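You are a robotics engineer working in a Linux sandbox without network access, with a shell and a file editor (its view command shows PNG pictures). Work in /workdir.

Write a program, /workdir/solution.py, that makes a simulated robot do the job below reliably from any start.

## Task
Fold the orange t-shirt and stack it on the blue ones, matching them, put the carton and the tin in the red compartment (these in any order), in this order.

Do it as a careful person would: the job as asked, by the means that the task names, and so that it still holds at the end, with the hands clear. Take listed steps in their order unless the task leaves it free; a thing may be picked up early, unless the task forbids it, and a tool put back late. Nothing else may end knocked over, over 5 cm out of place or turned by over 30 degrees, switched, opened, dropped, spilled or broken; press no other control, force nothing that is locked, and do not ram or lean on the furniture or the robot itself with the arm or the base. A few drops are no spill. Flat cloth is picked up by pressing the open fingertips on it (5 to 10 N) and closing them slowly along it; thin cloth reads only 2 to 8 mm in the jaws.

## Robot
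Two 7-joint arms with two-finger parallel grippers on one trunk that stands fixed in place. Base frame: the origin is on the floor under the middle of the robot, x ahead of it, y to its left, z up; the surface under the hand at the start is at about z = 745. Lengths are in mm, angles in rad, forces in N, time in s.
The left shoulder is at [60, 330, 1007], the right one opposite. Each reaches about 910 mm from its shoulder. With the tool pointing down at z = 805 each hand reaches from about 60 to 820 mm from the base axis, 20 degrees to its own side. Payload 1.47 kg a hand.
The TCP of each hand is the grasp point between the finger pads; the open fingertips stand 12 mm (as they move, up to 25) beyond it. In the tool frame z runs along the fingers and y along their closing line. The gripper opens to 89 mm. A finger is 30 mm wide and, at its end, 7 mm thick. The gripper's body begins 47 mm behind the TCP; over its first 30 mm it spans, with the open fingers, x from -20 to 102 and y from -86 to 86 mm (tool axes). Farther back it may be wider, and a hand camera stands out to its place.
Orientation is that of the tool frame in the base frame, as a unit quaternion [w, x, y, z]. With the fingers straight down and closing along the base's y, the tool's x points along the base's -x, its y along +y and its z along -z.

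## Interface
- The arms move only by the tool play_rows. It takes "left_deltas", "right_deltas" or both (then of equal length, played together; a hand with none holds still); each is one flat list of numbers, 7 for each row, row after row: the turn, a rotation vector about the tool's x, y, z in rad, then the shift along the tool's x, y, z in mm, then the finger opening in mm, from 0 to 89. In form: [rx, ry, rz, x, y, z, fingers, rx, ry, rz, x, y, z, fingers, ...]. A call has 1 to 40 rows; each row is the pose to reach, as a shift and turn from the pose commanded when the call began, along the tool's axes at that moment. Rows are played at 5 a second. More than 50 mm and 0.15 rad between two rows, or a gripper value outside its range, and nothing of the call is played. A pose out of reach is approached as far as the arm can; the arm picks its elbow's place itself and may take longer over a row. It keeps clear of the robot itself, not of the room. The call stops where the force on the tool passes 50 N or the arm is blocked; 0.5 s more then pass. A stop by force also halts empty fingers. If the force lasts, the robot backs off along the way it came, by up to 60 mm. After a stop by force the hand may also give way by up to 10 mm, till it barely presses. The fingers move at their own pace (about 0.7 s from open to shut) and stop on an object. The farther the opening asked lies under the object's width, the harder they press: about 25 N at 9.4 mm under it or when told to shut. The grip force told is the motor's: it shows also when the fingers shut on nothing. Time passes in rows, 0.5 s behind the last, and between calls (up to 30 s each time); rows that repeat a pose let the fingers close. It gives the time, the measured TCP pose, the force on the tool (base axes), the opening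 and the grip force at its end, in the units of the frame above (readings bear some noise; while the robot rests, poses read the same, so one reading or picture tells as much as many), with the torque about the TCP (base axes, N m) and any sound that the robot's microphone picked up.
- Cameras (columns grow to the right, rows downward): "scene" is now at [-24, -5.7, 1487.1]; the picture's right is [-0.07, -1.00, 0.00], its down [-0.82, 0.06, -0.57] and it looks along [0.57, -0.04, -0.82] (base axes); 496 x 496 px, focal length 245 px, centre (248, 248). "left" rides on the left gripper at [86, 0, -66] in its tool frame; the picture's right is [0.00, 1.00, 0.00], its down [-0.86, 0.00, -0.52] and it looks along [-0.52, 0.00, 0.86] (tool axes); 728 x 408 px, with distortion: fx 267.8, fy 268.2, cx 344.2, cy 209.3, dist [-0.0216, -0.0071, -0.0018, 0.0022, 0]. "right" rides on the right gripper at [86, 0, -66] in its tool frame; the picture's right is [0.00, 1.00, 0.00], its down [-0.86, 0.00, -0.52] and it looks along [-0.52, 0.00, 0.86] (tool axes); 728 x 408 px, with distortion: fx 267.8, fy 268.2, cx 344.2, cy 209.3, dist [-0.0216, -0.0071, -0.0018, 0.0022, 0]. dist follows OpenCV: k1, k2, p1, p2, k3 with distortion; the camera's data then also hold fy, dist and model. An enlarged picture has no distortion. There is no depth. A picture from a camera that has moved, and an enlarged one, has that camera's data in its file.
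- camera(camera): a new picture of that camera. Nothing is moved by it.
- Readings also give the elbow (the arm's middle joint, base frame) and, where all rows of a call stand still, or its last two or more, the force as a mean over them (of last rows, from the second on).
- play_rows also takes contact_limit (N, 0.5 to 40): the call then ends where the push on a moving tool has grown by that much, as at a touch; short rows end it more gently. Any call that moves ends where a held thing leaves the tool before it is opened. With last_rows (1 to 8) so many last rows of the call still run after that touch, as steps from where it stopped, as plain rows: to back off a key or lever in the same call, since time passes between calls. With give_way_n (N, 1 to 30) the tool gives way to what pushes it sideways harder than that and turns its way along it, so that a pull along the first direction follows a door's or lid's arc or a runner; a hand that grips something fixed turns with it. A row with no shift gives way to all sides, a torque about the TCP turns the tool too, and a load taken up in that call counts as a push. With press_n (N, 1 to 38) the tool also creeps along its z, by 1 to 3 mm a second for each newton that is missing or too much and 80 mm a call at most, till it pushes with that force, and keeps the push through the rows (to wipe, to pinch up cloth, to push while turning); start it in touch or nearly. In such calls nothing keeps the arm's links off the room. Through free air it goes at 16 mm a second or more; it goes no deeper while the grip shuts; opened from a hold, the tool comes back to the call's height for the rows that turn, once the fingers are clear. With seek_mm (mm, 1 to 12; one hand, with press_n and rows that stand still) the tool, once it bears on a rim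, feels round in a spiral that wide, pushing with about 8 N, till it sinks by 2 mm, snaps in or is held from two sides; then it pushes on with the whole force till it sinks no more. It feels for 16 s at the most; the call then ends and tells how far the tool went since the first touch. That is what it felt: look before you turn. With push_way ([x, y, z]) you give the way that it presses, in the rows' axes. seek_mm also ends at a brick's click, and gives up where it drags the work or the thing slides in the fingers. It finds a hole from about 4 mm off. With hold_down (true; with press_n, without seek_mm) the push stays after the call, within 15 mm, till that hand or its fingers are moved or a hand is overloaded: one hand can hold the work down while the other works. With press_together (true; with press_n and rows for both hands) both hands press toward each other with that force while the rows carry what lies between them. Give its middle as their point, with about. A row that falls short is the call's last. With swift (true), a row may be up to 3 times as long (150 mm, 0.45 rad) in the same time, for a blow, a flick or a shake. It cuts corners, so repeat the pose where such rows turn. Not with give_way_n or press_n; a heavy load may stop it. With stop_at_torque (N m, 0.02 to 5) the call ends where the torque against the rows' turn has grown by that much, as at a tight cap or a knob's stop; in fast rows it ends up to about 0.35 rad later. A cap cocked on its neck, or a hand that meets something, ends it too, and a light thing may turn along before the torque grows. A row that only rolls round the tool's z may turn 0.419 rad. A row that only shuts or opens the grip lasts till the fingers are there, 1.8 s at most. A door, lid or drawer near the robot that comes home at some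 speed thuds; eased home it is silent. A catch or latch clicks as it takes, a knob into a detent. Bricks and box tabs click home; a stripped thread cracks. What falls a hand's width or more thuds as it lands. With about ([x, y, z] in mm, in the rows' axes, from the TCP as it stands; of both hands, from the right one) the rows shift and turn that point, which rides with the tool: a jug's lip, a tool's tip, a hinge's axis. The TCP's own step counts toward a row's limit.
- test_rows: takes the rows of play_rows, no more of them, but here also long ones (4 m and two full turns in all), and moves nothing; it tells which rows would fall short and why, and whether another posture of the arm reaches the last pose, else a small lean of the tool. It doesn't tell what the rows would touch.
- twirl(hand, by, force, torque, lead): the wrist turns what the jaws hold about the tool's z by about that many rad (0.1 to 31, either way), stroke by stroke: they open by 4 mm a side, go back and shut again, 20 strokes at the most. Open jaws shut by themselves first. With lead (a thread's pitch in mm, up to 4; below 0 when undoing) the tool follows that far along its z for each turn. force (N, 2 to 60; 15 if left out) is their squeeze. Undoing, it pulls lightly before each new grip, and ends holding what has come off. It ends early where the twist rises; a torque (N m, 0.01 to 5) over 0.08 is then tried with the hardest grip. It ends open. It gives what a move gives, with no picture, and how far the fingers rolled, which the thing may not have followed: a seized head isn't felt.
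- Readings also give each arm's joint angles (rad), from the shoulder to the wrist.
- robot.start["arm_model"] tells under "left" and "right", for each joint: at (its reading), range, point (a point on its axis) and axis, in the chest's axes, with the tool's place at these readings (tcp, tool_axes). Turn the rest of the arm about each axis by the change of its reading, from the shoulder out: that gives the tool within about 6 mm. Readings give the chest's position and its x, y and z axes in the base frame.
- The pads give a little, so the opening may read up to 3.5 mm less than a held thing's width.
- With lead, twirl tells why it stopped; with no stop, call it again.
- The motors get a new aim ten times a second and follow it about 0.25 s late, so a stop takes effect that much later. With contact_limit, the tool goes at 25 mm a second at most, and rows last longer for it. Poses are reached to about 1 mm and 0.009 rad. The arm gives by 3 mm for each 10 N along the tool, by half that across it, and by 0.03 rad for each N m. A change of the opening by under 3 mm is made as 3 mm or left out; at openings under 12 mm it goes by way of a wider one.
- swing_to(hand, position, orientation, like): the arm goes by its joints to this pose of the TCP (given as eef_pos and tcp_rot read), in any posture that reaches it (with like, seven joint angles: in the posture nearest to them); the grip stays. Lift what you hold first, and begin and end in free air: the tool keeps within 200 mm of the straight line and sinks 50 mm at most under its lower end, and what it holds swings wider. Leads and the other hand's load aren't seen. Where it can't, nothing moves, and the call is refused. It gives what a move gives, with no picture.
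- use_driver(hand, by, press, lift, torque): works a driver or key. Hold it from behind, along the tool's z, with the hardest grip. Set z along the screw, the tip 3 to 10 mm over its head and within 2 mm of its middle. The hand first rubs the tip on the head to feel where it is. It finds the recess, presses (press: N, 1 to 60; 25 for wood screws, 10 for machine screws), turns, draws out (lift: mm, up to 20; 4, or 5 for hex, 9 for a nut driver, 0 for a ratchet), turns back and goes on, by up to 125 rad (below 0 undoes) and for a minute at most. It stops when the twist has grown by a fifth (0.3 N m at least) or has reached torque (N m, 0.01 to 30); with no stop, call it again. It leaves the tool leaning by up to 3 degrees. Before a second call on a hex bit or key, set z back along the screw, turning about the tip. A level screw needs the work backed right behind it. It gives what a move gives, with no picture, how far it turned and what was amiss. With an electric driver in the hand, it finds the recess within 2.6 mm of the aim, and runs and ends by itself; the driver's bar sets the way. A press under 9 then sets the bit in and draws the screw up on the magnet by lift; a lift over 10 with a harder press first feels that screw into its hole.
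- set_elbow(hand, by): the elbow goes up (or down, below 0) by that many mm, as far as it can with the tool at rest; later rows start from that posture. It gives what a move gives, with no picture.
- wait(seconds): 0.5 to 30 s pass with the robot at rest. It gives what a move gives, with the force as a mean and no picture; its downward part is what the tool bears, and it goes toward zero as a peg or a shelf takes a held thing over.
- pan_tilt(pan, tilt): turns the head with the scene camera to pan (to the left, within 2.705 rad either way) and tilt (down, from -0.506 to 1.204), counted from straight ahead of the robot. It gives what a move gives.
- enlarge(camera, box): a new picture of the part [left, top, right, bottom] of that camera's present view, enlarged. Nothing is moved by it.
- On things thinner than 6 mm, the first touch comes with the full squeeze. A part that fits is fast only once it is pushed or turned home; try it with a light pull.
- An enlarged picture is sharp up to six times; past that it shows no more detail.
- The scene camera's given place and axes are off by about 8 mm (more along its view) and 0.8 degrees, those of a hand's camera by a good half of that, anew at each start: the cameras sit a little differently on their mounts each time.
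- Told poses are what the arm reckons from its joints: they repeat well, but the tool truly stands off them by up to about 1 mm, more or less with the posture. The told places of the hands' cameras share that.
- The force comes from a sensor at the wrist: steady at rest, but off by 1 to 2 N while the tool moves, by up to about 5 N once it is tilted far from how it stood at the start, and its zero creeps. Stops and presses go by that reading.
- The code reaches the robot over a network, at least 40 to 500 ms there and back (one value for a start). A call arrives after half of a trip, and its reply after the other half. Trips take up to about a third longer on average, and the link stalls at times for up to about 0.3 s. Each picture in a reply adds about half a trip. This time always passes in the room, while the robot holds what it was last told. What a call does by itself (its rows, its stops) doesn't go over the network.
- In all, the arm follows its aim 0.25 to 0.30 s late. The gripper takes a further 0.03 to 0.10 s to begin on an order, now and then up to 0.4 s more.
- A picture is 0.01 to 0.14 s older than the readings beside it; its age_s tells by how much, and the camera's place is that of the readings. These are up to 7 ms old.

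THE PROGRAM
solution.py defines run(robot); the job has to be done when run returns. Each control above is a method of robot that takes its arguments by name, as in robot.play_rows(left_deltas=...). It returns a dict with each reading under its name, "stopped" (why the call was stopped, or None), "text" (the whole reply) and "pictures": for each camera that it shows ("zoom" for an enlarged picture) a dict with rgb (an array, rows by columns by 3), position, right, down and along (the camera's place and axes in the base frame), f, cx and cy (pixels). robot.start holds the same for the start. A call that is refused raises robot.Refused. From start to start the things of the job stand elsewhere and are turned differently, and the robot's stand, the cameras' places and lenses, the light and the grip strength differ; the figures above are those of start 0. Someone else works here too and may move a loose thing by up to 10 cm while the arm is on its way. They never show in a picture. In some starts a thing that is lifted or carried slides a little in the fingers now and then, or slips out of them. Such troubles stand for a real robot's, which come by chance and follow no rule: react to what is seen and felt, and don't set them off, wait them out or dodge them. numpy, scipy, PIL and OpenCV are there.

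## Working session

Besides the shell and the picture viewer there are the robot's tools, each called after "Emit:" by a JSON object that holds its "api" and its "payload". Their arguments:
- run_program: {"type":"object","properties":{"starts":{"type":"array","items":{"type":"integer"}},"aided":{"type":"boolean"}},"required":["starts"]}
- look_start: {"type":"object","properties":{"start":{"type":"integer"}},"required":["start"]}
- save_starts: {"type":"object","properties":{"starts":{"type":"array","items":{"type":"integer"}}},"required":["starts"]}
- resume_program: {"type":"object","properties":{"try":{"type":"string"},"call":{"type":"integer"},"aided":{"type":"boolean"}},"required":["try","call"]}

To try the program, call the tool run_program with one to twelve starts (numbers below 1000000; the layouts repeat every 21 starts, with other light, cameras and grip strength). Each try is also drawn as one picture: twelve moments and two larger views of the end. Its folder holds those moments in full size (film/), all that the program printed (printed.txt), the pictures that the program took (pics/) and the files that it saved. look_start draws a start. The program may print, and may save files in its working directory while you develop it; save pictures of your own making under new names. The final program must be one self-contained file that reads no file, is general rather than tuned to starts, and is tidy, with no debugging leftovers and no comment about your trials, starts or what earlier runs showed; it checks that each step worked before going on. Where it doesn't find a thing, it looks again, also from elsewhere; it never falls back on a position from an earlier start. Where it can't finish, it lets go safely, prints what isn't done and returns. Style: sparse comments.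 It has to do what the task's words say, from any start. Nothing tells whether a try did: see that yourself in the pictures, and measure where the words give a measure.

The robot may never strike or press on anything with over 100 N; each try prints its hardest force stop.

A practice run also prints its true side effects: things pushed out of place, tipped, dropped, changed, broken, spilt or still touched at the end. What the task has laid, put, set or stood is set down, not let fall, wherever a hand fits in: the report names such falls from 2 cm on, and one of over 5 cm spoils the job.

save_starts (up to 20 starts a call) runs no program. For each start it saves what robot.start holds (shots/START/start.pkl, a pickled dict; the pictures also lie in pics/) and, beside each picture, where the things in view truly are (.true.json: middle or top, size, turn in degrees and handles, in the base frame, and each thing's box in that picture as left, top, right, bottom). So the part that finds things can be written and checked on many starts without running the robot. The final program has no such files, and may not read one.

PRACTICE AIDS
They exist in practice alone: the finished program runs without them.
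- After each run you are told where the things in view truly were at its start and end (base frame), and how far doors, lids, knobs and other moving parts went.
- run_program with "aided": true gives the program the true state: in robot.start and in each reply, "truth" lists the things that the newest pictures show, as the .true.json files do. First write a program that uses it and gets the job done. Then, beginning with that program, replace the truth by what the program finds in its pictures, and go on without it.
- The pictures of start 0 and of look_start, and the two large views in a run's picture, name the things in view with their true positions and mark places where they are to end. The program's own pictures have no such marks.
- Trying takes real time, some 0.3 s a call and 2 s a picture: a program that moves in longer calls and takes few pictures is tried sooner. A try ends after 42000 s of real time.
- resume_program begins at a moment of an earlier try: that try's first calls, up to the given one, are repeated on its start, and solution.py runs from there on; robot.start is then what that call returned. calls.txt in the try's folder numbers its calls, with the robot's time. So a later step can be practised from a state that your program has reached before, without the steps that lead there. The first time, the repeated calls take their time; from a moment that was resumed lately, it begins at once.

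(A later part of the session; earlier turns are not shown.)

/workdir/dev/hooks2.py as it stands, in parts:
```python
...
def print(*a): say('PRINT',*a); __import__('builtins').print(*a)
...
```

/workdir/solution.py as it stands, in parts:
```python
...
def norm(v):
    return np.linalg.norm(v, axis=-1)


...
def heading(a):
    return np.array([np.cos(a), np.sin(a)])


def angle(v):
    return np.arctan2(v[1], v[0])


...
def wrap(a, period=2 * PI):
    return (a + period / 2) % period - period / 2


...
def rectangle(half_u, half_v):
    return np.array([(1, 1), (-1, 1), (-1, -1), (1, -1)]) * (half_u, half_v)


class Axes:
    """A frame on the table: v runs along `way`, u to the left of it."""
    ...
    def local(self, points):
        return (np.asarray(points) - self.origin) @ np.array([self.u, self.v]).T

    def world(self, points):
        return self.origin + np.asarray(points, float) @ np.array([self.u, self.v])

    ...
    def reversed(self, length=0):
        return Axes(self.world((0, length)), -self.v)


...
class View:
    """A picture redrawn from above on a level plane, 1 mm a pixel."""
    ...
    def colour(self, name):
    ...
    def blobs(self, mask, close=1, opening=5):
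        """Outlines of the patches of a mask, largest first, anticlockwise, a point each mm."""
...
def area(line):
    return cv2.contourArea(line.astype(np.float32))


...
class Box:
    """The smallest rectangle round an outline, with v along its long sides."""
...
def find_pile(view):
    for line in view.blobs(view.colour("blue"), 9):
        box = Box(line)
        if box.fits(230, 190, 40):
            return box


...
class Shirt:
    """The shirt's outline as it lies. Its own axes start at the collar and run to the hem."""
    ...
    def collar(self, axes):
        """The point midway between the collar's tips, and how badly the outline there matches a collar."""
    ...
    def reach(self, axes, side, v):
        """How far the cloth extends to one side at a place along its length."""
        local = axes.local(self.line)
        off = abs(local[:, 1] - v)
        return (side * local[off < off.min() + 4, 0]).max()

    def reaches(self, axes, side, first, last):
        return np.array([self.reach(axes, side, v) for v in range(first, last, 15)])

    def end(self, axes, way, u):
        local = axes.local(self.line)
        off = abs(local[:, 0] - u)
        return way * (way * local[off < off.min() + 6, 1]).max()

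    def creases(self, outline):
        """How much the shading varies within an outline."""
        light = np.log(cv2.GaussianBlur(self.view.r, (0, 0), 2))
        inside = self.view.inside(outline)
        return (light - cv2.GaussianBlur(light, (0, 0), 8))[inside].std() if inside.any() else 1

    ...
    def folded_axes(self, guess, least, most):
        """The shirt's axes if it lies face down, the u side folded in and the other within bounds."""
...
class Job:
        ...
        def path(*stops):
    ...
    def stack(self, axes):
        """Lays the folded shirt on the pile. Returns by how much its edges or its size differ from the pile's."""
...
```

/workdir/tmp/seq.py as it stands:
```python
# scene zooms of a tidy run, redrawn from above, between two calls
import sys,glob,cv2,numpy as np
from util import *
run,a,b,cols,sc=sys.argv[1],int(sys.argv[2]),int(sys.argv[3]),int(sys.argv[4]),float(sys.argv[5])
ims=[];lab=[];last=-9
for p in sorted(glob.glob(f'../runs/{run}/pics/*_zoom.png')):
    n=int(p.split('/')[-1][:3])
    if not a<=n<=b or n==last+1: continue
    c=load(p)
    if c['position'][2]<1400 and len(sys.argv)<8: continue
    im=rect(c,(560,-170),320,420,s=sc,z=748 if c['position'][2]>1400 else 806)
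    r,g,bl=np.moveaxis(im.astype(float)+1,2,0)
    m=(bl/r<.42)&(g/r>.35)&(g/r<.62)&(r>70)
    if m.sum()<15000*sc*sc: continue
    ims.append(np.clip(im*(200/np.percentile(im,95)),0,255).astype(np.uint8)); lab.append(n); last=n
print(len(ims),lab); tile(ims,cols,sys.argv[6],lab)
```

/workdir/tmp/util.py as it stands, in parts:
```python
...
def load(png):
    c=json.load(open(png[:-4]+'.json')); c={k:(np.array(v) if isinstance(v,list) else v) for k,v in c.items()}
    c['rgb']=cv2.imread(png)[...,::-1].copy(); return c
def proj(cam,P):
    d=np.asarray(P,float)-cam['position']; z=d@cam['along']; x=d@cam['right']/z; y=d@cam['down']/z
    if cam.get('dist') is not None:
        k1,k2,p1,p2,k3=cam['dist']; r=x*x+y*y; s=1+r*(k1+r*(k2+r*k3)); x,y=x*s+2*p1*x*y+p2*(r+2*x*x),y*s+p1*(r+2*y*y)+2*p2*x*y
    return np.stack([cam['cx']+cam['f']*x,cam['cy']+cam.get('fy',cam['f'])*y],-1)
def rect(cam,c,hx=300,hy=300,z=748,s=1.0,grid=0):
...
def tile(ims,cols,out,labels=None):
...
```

View /workdir/tmp/o.png

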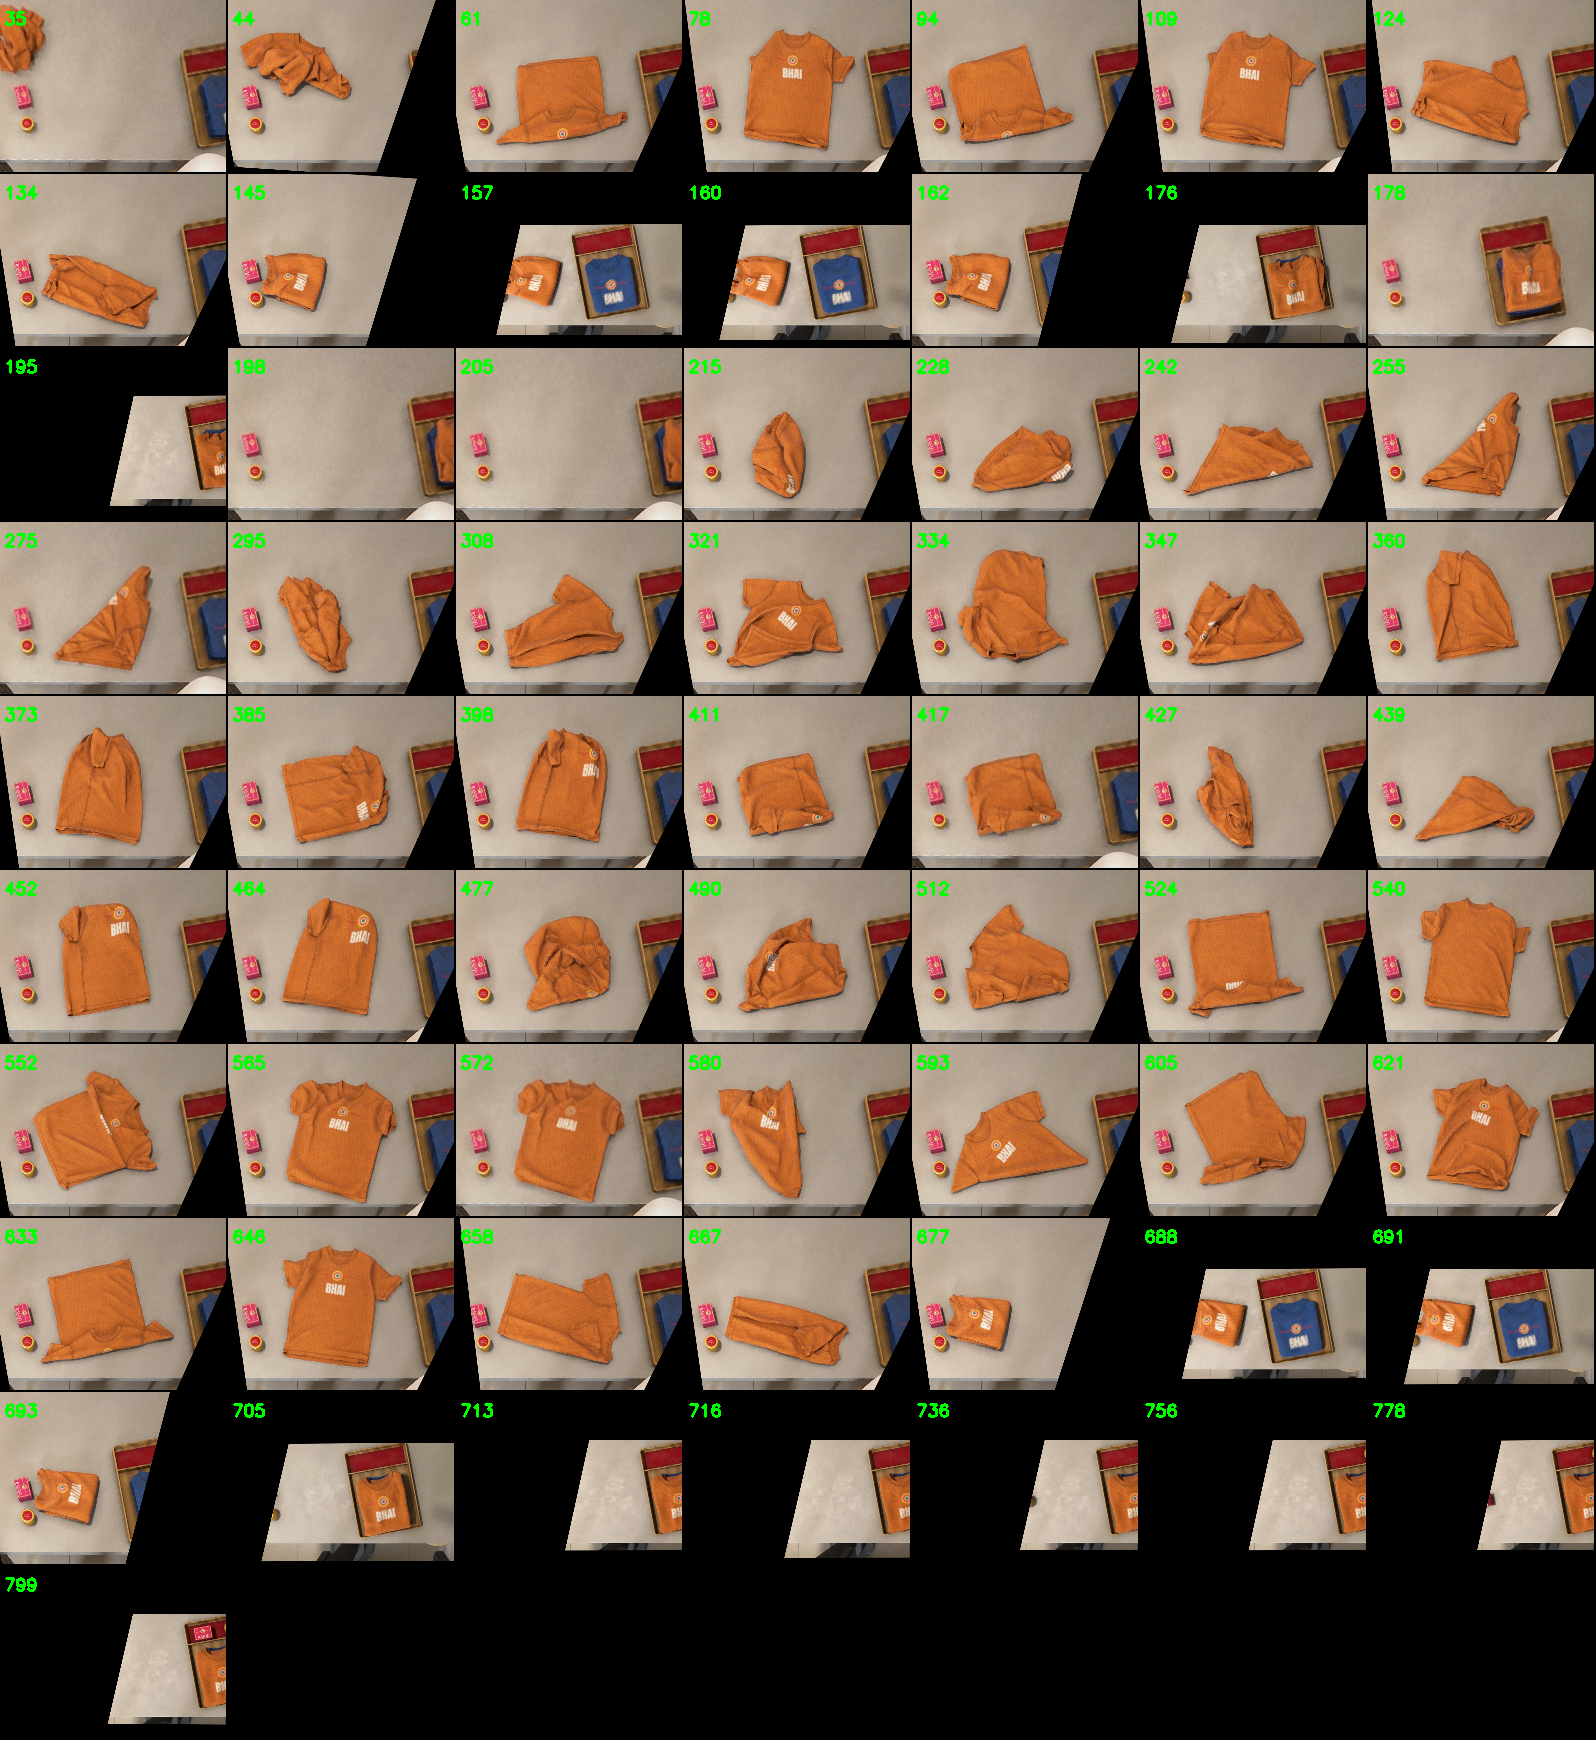

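```bash
cd /workdir/tmp; python seq.py 020_start136 50 560 7 0.27 o.png h; python seq.py 020_start118 50 200 5 0.4 o2.png h;  python seq.py 020_start116 50 230 5 0.4 o3.png h
```

```text
49 [56, 73, 88, 100, 111, 123, 127, 129, 143, 145, 164, 178, 191, 205, 218, 232, 242, 251, 263, 266, 268, 281, 283, 300, 303, 309, 319, 332, 345, 358, 370, 386, 396, 401, 410, 422, 435, 448, 460, 473, 482, 492, 503, 506, 508, 521, 529, 532, 558]
13 [56, 73, 88, 99, 110, 123, 126, 128, 143, 145, 163, 177, 191]
13 [56, 73, 89, 104, 110, 124, 139, 153, 167, 180, 197, 211, 227]
```

View /workdir/tmp/o.png

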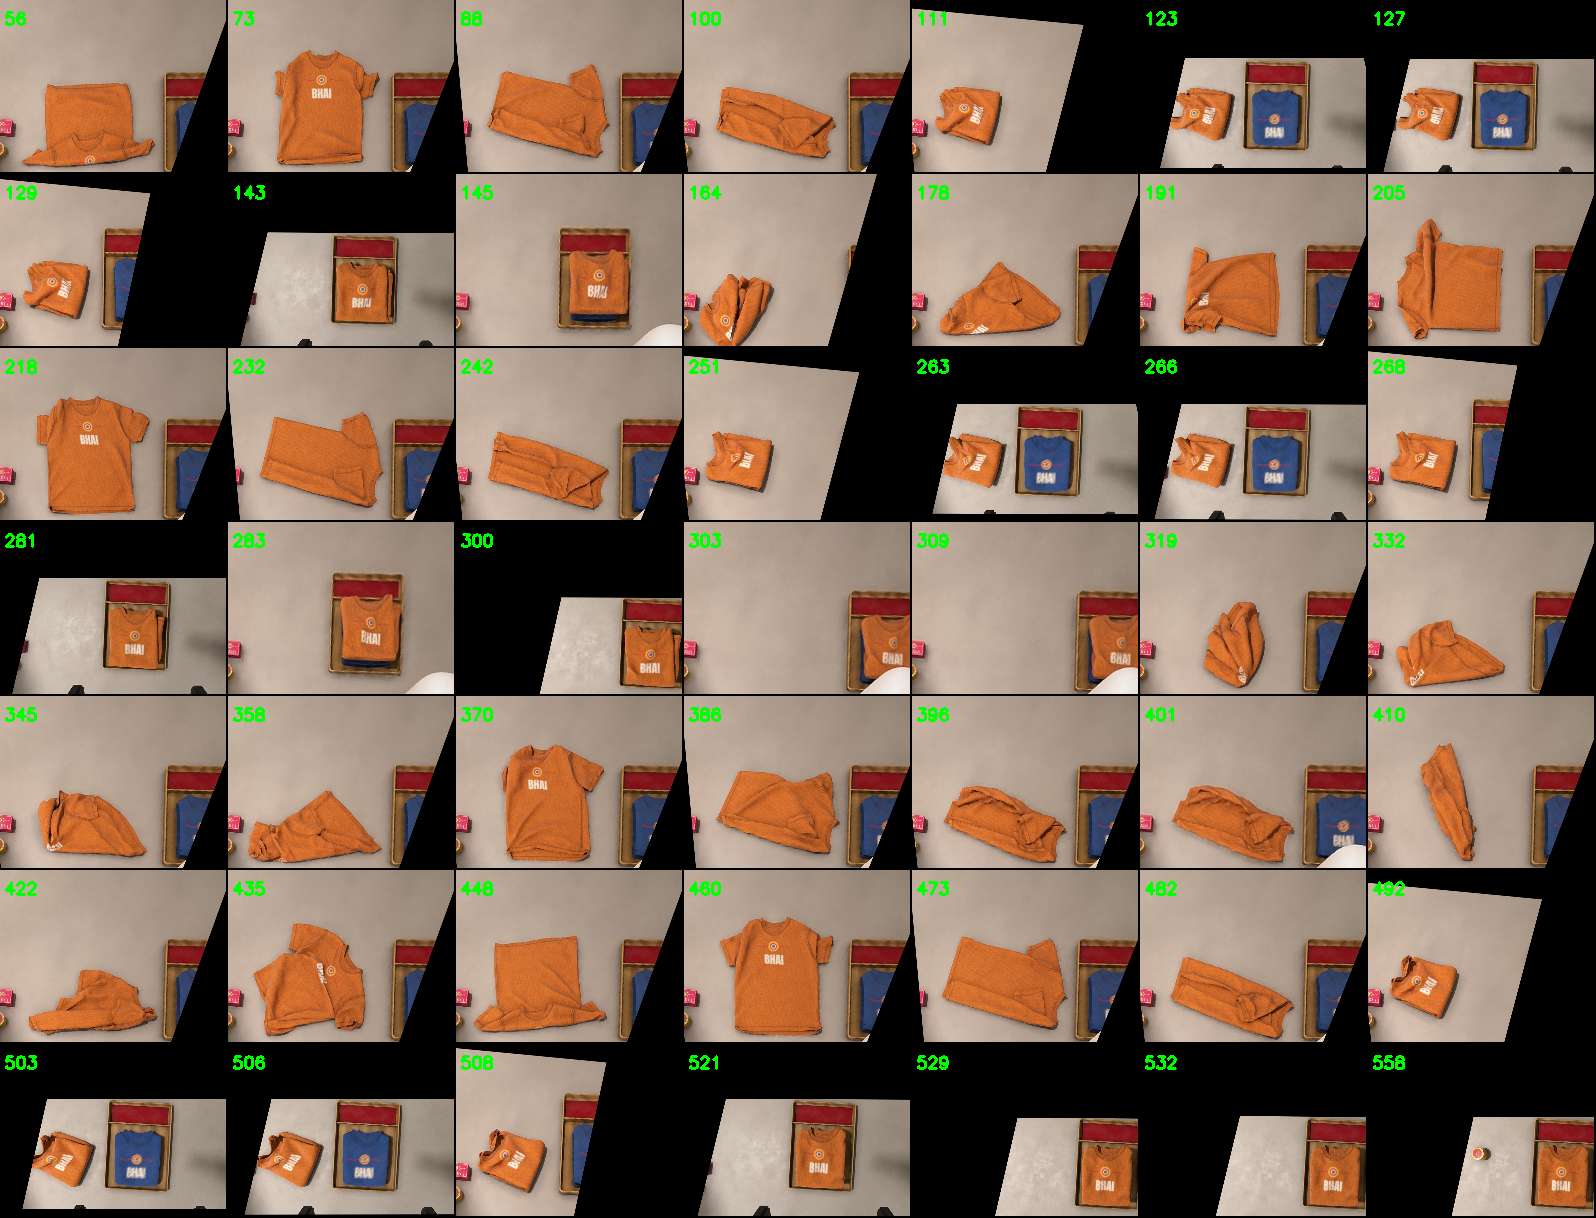

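View /workdir/tmp/o2.png

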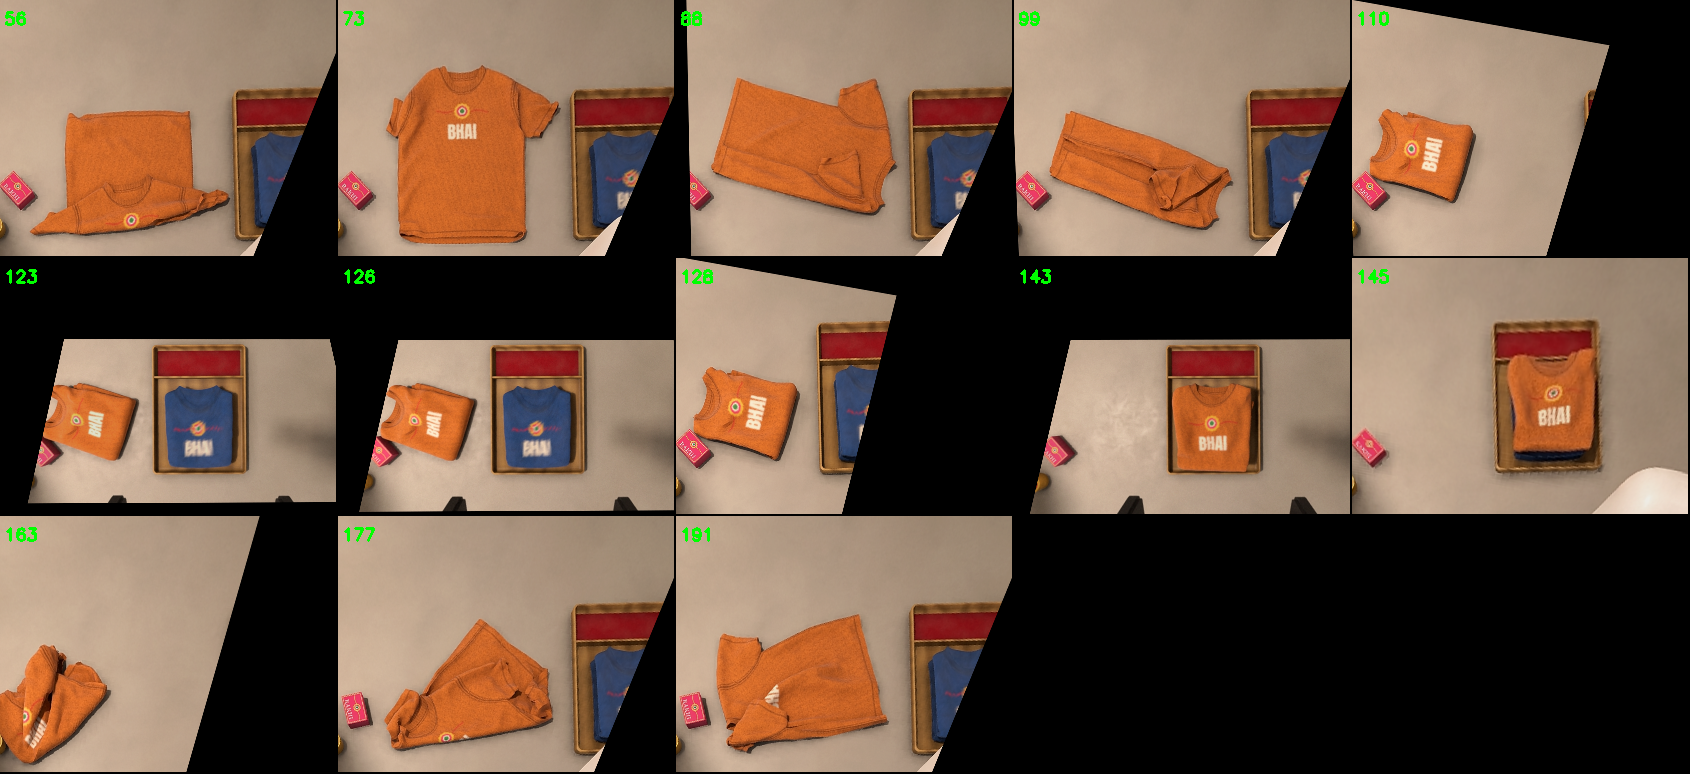

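View /workdir/tmp/o3.png

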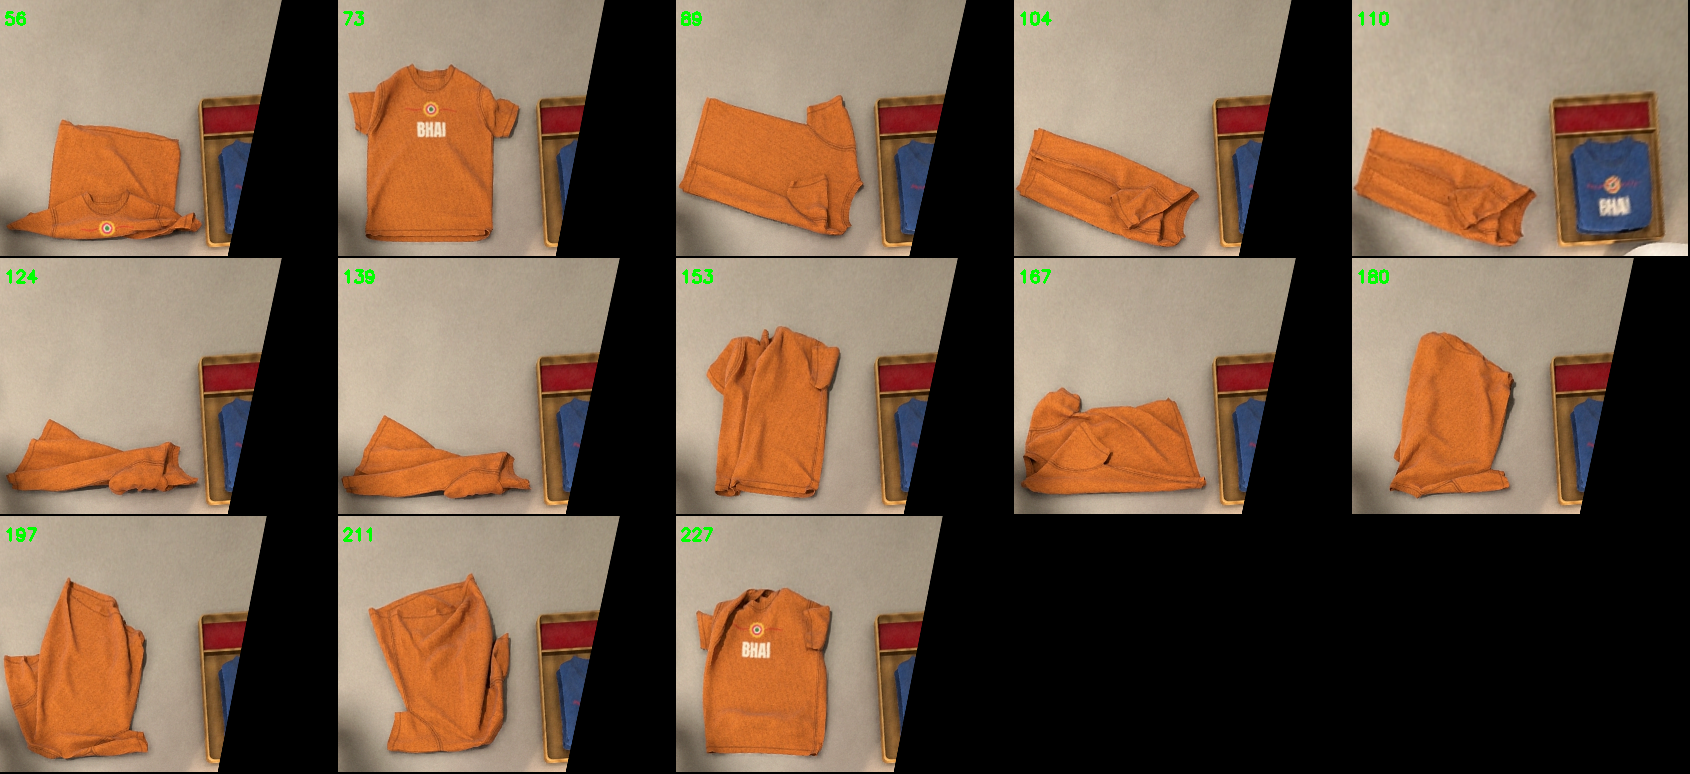

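```bash
cd /workdir/tmp; cat > neat.py <<'E'
# neatness of the last stack of tidy runs, from the hand camera's views of the pile before and after
import sys,glob,cv2,numpy as np
sys.path.insert(0,'..')
import solution as S
from util import *
pre=sys.argv[1]; ims=[];lab=[]
for s in sys.argv[2].split(','):
    pile=None; res=[]
    for p in sorted(glob.glob(f'../runs/{pre}_start{s}/pics/*_zoom.png')):
        c=load(p)
        if not 1150<c['position'][2]<1300: continue
        ctr=c['position'][:2]
        b=S.find_pile(S.View(c,ctr,(240,210),745+44))
        if b and b.fill>.85: pile=S.Axes(b.centre,S.heading(b.yaw)); continue
        if pile is None or S.norm(ctr-pile.origin)>70 or abs(pile.local(ctr)[0])>25: continue
        v=S.View(c,ctr,(240,210),745+62); L=v.blobs(v.colour('orange'))
        if not L or S.area(L[0])<25000: continue
        sh=S.Shirt(v,L[0]); loc=pile.local(sh.line); box=S.Box(sh.line)
        ax=S.Axes(box.centre,S.heading(S.angle(pile.v)+S.wrap(box.yaw-S.angle(pile.v),S.PI/2)))
        out=[np.max(r)-np.median(r) for r in (sh.reaches(ax,1,-100,90),sh.reaches(ax,-1,-100,90))]
        col=sh.collar(ax.reversed())[0]
        res.append((p[-12:-9],c,pile,'edges L%+d R%+d T%+d B%+d size %+d %+d fill %.2f out %d %d collar %+d turn %+d crease %.3f'%(loc[:,0].max()-94.5,-loc[:,0].min()-94.5,loc[:,1].max()-114.5,-loc[:,1].min()-114.5,*(np.ptp(ax.local(sh.line),axis=0)-2*S.PILE),box.fill,*out,ax.local(col)[0],np.degrees(S.wrap(S.angle(ax.v)-S.angle(pile.v))),sh.creases(ax.world(S.rectangle(75,85))))))
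    for r in res[:-1]: print(' ('+s,r[0],r[3]+')')
    if not res: print(s,'none'); continue
    n,c,pile,txt=res[-1]; print(s,n,txt)
    im=rect(c,pile.origin,150,130,z=807,s=1.45); im=np.clip(im*(225/np.percentile(im[...,0],90)),0,255).astype(np.uint8)
    cv2.polylines(im,[np.round(((pile.origin+(150,130))-pile.world(S.rectangle(94.5,114.5)))[:,::-1]*1.45).astype(np.int32)],True,(0,255,255),1)
    ims.append(im); lab.append(s)
tile(ims,4,'o.png',lab)
E
python neat.py 020 116,117,118,119,120,121,122,123,124,125,128,136
```

```text
116 319 edges L-2 R+18 T+7 B-1 size +16 +5 fill 0.88 out 2 9 collar -2 turn +0 crease 0.047
117 159 edges L+16 R-2 T+2 B-5 size +13 -3 fill 0.91 out 6 2 collar -3 turn -1 crease 0.045
 (118 143 edges L+12 R+14 T+2 B-1 size +26 +1 fill 0.83 out 7 17 collar -4 turn +2 crease 0.043)
118 298 edges L+0 R+0 T+5 B-3 size +0 +1 fill 0.89 out 5 3 collar +0 turn +1 crease 0.050
119 144 edges L-1 R+0 T-5 B+1 size -2 -4 fill 0.88 out 3 5 collar +90 turn +3 crease 0.059
120 146 edges L+15 R-8 T+3 B+0 size +7 +3 fill 0.88 out 10 2 collar -10 turn +0 crease 0.044
 (121 176 edges L+16 R+21 T-14 B+2 size +25 -3 fill 0.85 out 4 6 collar +26 turn -6 crease 0.061)
121 705 edges L+3 R-9 T+2 B+0 size -6 +2 fill 0.87 out 3 1 collar +87 turn +0 crease 0.056
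122 148 edges L+3 R+15 T-1 B+3 size +19 +1 fill 0.86 out 5 7 collar +26 turn +0 crease 0.050
123 143 edges L+0 R-6 T-1 B+5 size -12 +4 fill 0.88 out 4 1 collar +3 turn -3 crease 0.061
124 238 edges L+2 R+9 T+10 B+2 size +11 +12 fill 0.90 out 3 5 collar +3 turn +0 crease 0.037
125 142 edges L-7 R+0 T+3 B+0 size -7 +4 fill 0.87 out 3 0 collar +0 turn +1 crease 0.049
128 143 edges L+1 R+2 T+2 B-5 size +3 -4 fill 0.86 out 7 6 collar +9 turn +2 crease 0.062
 (136 143 edges L+13 R+17 T+0 B-3 size +30 -4 fill 0.87 out 5 6 collar +0 turn +0 crease 0.047)
 (136 281 edges L+8 R+17 T+0 B+0 size +26 -2 fill 0.86 out 8 8 collar +5 turn +0 crease 0.056)
136 521 edges L+3 R-2 T+4 B-3 size +0 +0 fill 0.92 out 1 1 collar -11 turn +1 crease 0.048
```

View /workdir/tmp/o.png

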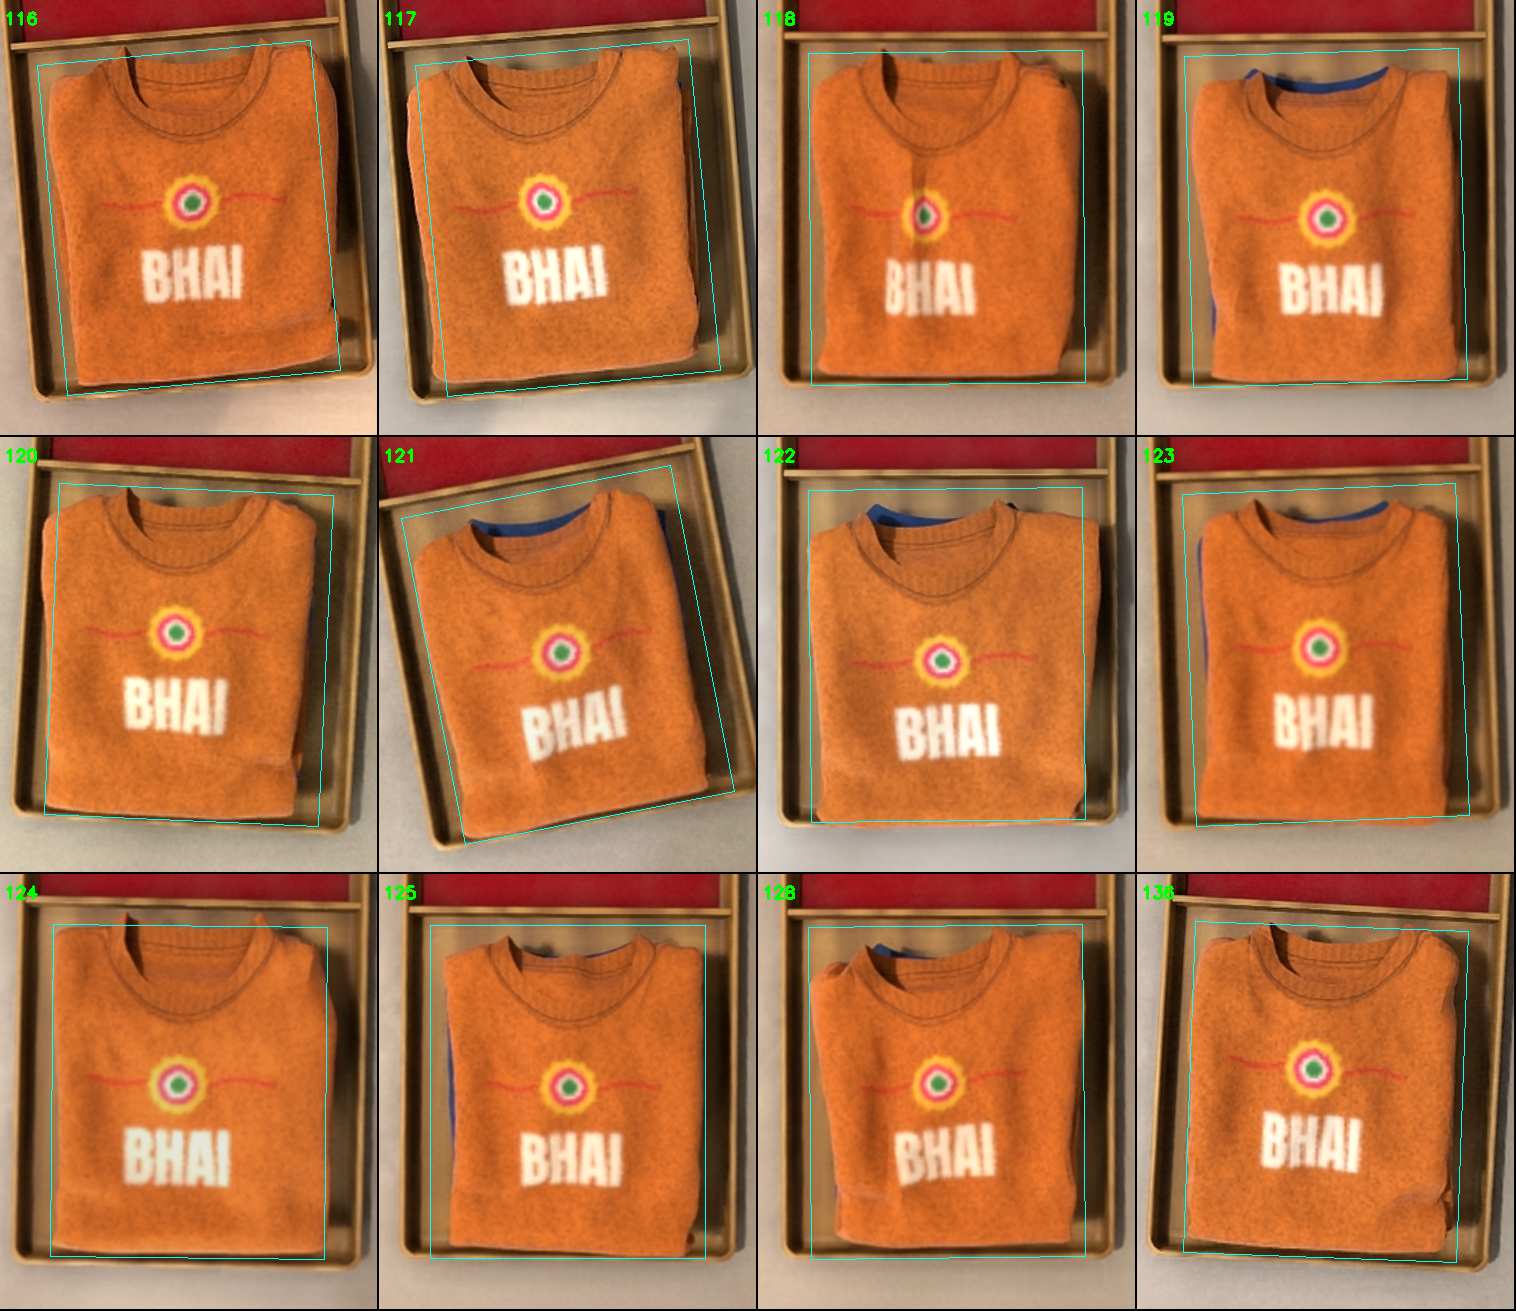

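```bash
cd /workdir/tmp; cat > strip.py <<'E'
# width profile of the shirt after the second side, collar to hem
import sys,glob,cv2,numpy as np,os
sys.path.insert(0,'..')
import solution as S
from util import *
for pre in sys.argv[1].split(','):
  for d in sorted(glob.glob(f'../runs/{pre}_start*')):
    last=-9
    for p in sorted(glob.glob(d+'/pics/*_zoom.png')):
        n=int(p[-12:-9]); c=load(p)
        if c['position'][2]<1400 or n==last+1: continue
        v=S.View(c,(520,-170),(260,400),748); L=v.blobs(v.colour('orange'))
        if not L: continue
        b=S.Box(L[0])
        if not(400<b.long<470 and 160<b.short<225 and b.fill>.78): continue
        last=n; sh=S.Shirt(v,L[0]); w=S.heading(b.yaw); w=w*np.sign(w[1]); ax=S.Axes(b.centre-w*b.long/2,w)
        print(d[8:],n,[int(sh.reach(ax,1,x)+sh.reach(ax,-1,x)) for x in (45,90,140,190,240,290,340,385)])
E
python strip.py 020; grep -h "^side\|variant" ../runs/018_start*/notes.txt | cut -c1-120 | awk 'NR%3!=2'
```

```text
020_start116 104 [162, 173, 181, 185, 186, 183, 179, 173]
020_start116 110 [163, 172, 181, 185, 185, 183, 178, 173]
020_start116 280 [168, 175, 181, 184, 182, 183, 184, 179]
020_start117 116 [157, 168, 178, 181, 181, 182, 181, 178]
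020_start118 99 [162, 174, 180, 182, 181, 175, 174, 174]
020_start118 259 [166, 169, 175, 176, 177, 175, 175, 174]
020_start119 100 [161, 169, 182, 182, 184, 184, 183, 181]
020_start120 103 [162, 169, 179, 183, 185, 182, 181, 180]
020_start121 134 [154, 168, 178, 180, 184, 187, 179, 162]
020_start121 667 [165, 173, 177, 178, 174, 171, 166, 163]
020_start122 105 [154, 165, 173, 178, 179, 175, 174, 167]
020_start123 100 [158, 170, 173, 176, 175, 174, 175, 172]
020_start124 198 [161, 170, 180, 186, 180, 179, 177, 174]
020_start125 99 [160, 170, 173, 174, 173, 171, 169, 167]
020_start128 100 [153, 164, 171, 172, 172, 172, 169, 164]
020_start136 100 [162, 170, 179, 184, 187, 187, 180, 174]
020_start136 242 [161, 171, 175, 178, 180, 181, 180, 178]
020_start136 396 [163, 178, 178, 190, 192, 196, 187, 173]
020_start136 401 [162, 178, 178, 190, 191, 195, 186, 173]
020_start136 482 [158, 171, 176, 177, 180, 179, 175, 173]
variant 10 50 16
side ok 0 3.2 [-4,3] [82,88] [97,104] [441,440,443] [78,88,90,94,96,98]
    try: variant(robot); _run(robot)
side ok 0 1.1 [4,0] [82,86] [155,159] [436,440,446] [171,217,255,232,209,156]
side ok 0 1.1 [6,1] [83,87] [85,92] [445,441,442] [82,82,85,88,90,91]
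variant 12 35 8
side ok 0 1.1 [1,1] [84,86] [155,158] [434,437,440] [164,217,244,228,205,155]
    try: variant(robot); _run(robot)
variant 13 50 8
side ok 0 2.1 [4,4] [82,88] [88,97] [439,437,437] [77,84,90,94,96,97]
    try: variant(robot); _run(robot)
side ok 0 1.6 [5,1] [80,87] [152,157] [439,441,449] [165,213,247,226,206,152]
side ok 0 1.4 [-7,0] [80,87] [89,96] [444,442,444] [89,94,96,97,98,98]
variant 15 35 16
side ok 0 2.2 [2,3] [84,86] [156,162] [434,438,445] [182,228,245,221,202,156]
    try: variant(robot); _run(robot)
variant 16 50 16
side ok 0 2.7 [1,3] [81,87] [89,96] [444,443,442] [76,82,88,91,94,96]
    try: variant(robot); _run(robot)
side ok 0 0.9 [4,3] [84,86] [159,164] [438,440,443] [163,215,249,228,208,157]
side ok 0 1.5 [-5,1] [80,86] [89,94] [441,439,435] [88,91,92,94,93,93]
variant 18 35 8
side ok 0 1.5 [10,4] [83,86] [162,174] [438,447,452] [181,233,247,226,207,163]
    try: variant(robot); _run(robot)
variant 19 50 8
side ok 0 2.3 [-2,3] [81,88] [87,96] [446,443,445] [79,85,88,92,95,97]
    try: variant(robot); _run(robot)
side ok 0 2.3 [-3,1] [84,86] [155,161] [436,440,448] [178,221,248,227,203,154]
side ok 0 2.6 [-9,5] [81,88] [91,94] [441,442,445] [87,90,93,93,93,94]
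variant 9 35 16
side ok 0 1.5 [1,1] [82,86] [155,158] [433,437,443] [173,222,246,231,205,154]
    try: variant(robot); _run(robot)
```

```bash
cd /workdir/tmp; cat > strip2.py <<'E'
import sys,glob,cv2,numpy as np,os
sys.path.insert(0,'..')
import solution as S
from util import *
from scipy.stats import theilslopes
ims=[];lab=[]
for pre in sys.argv[1].split(','):
  for d in sorted(glob.glob(f'../runs/{pre}_start*')):
    last=-9
    for p in sorted(glob.glob(d+'/pics/*_zoom.png')):
        n=int(p[-12:-9]); c=load(p)
        if c['position'][2]<1400 or n<=last+6: continue
        v=S.View(c,(520,-170),(260,400),748); L=v.blobs(v.colour('orange'))
        if not L: continue
        b=S.Box(L[0])
        if not(400<b.long<470 and 160<b.short<225 and b.fill>.78): continue
        last=n; self=S.Shirt(v,L[0]); w=S.heading(b.yaw); w=w*np.sign(w[1]); guess=S.Axes(b.centre-w*b.long/2,w)
        top = guess.local(self.line)[:, 1].min(); rows = top + np.arange(60, 390, 10)
        slope, u = theilslopes([self.reach(guess, 1, v) for v in rows], rows, method="joint")[:2]
        axes = S.Axes(guess.world((u - 85, 0)), guess.v + slope * guess.u); axes = S.Axes(axes.world((0, axes.local(self.line)[:, 1].min())), axes.v)
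        collar, misfit = self.collar(axes); f,o=self.reaches(axes, 1, 60, 390), self.reaches(axes, -1, 230, 400)
        print(d[8:],n,int(self.face_up),'%.1f'%misfit,axes.local(collar).round(),f.min().round(),f.max().round(),o.min().round(),o.max().round(),[round(self.end(axes,1,u)) for u in(-60,0,60)],bool(self.folded_axes(guess,61,107)))
        U,V=np.meshgrid(np.arange(-120,120),np.arange(-20,460)); P=axes.world(np.stack([U,V],-1)); uv=proj(c,np.dstack([P,0*U+750])).astype(np.float32)
        im=cv2.remap(c['rgb'],uv[...,0],uv[...,1],cv2.INTER_LINEAR)[:,::-1]; im=np.clip(im*(225/np.percentile(im[...,0],90)),0,255).astype(np.uint8); im[::4,[35,205]]=(0,255,255)
        ims.append(im); lab.append(f'{d[-3:]} {n}')
tile(ims,6,'o.png',lab)
E
python strip2.py 020
```

```text
020_start116 104 0 2.3 [-19.   4.] 77.0 87.0 90.0 101.0 [442, 438, 426] False
020_start116 111 0 2.3 [-19.   4.] 76.0 87.0 90.0 101.0 [443, 437, 426] False
020_start116 280 0 1.0 [-6.  1.] 82.0 88.0 95.0 100.0 [438, 434, 433] True
020_start117 116 0 1.2 [-7.  1.] 77.0 86.0 94.0 98.0 [445, 439, 435] True
020_start118 99 0 1.8 [-14.   2.] 80.0 87.0 88.0 96.0 [444, 439, 435] True
020_start118 259 0 3.2 [-7.  3.] 81.0 87.0 88.0 92.0 [445, 441, 437] True
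020_start119 100 0 1.7 [-1.  4.] 81.0 89.0 94.0 100.0 [463, 462, 461] False
020_start120 103 0 2.1 [-9.  2.] 80.0 88.0 94.0 99.0 [456, 454, 436] True
020_start121 134 0 2.1 [-6.  2.] 79.0 87.0 80.0 102.0 [427, 401, 408] True
020_start121 667 0 1.7 [-9.  2.] 83.0 87.0 75.0 92.0 [439, 436, 433] True
020_start122 105 0 3.1 [-2.  6.] 78.0 87.0 83.0 93.0 [439, 435, 435] True
020_start123 100 0 1.6 [1. 3.] 83.0 87.0 86.0 92.0 [445, 444, 443] True
020_start124 198 0 4.0 [-1.  1.] 79.0 88.0 90.0 95.0 [439, 436, 434] True
020_start125 99 0 1.4 [3. 3.] 84.0 86.0 79.0 90.0 [443, 440, 438] True
020_start128 100 0 1.1 [1. 3.] 79.0 87.0 76.0 88.0 [443, 440, 438] True
020_start136 100 0 1.8 [-9.  4.] 79.0 87.0 93.0 103.0 [440, 432, 428] True
020_start136 242 0 2.0 [-8.  4.] 83.0 87.0 89.0 97.0 [449, 439, 432] True
020_start136 396 0 2.6 [-20.   5.] 76.0 87.0 80.0 112.0 [419, 434, 433] False
020_start136 482 0 2.7 [-8.  2.] 79.0 86.0 89.0 95.0 [442, 437, 435] True
```

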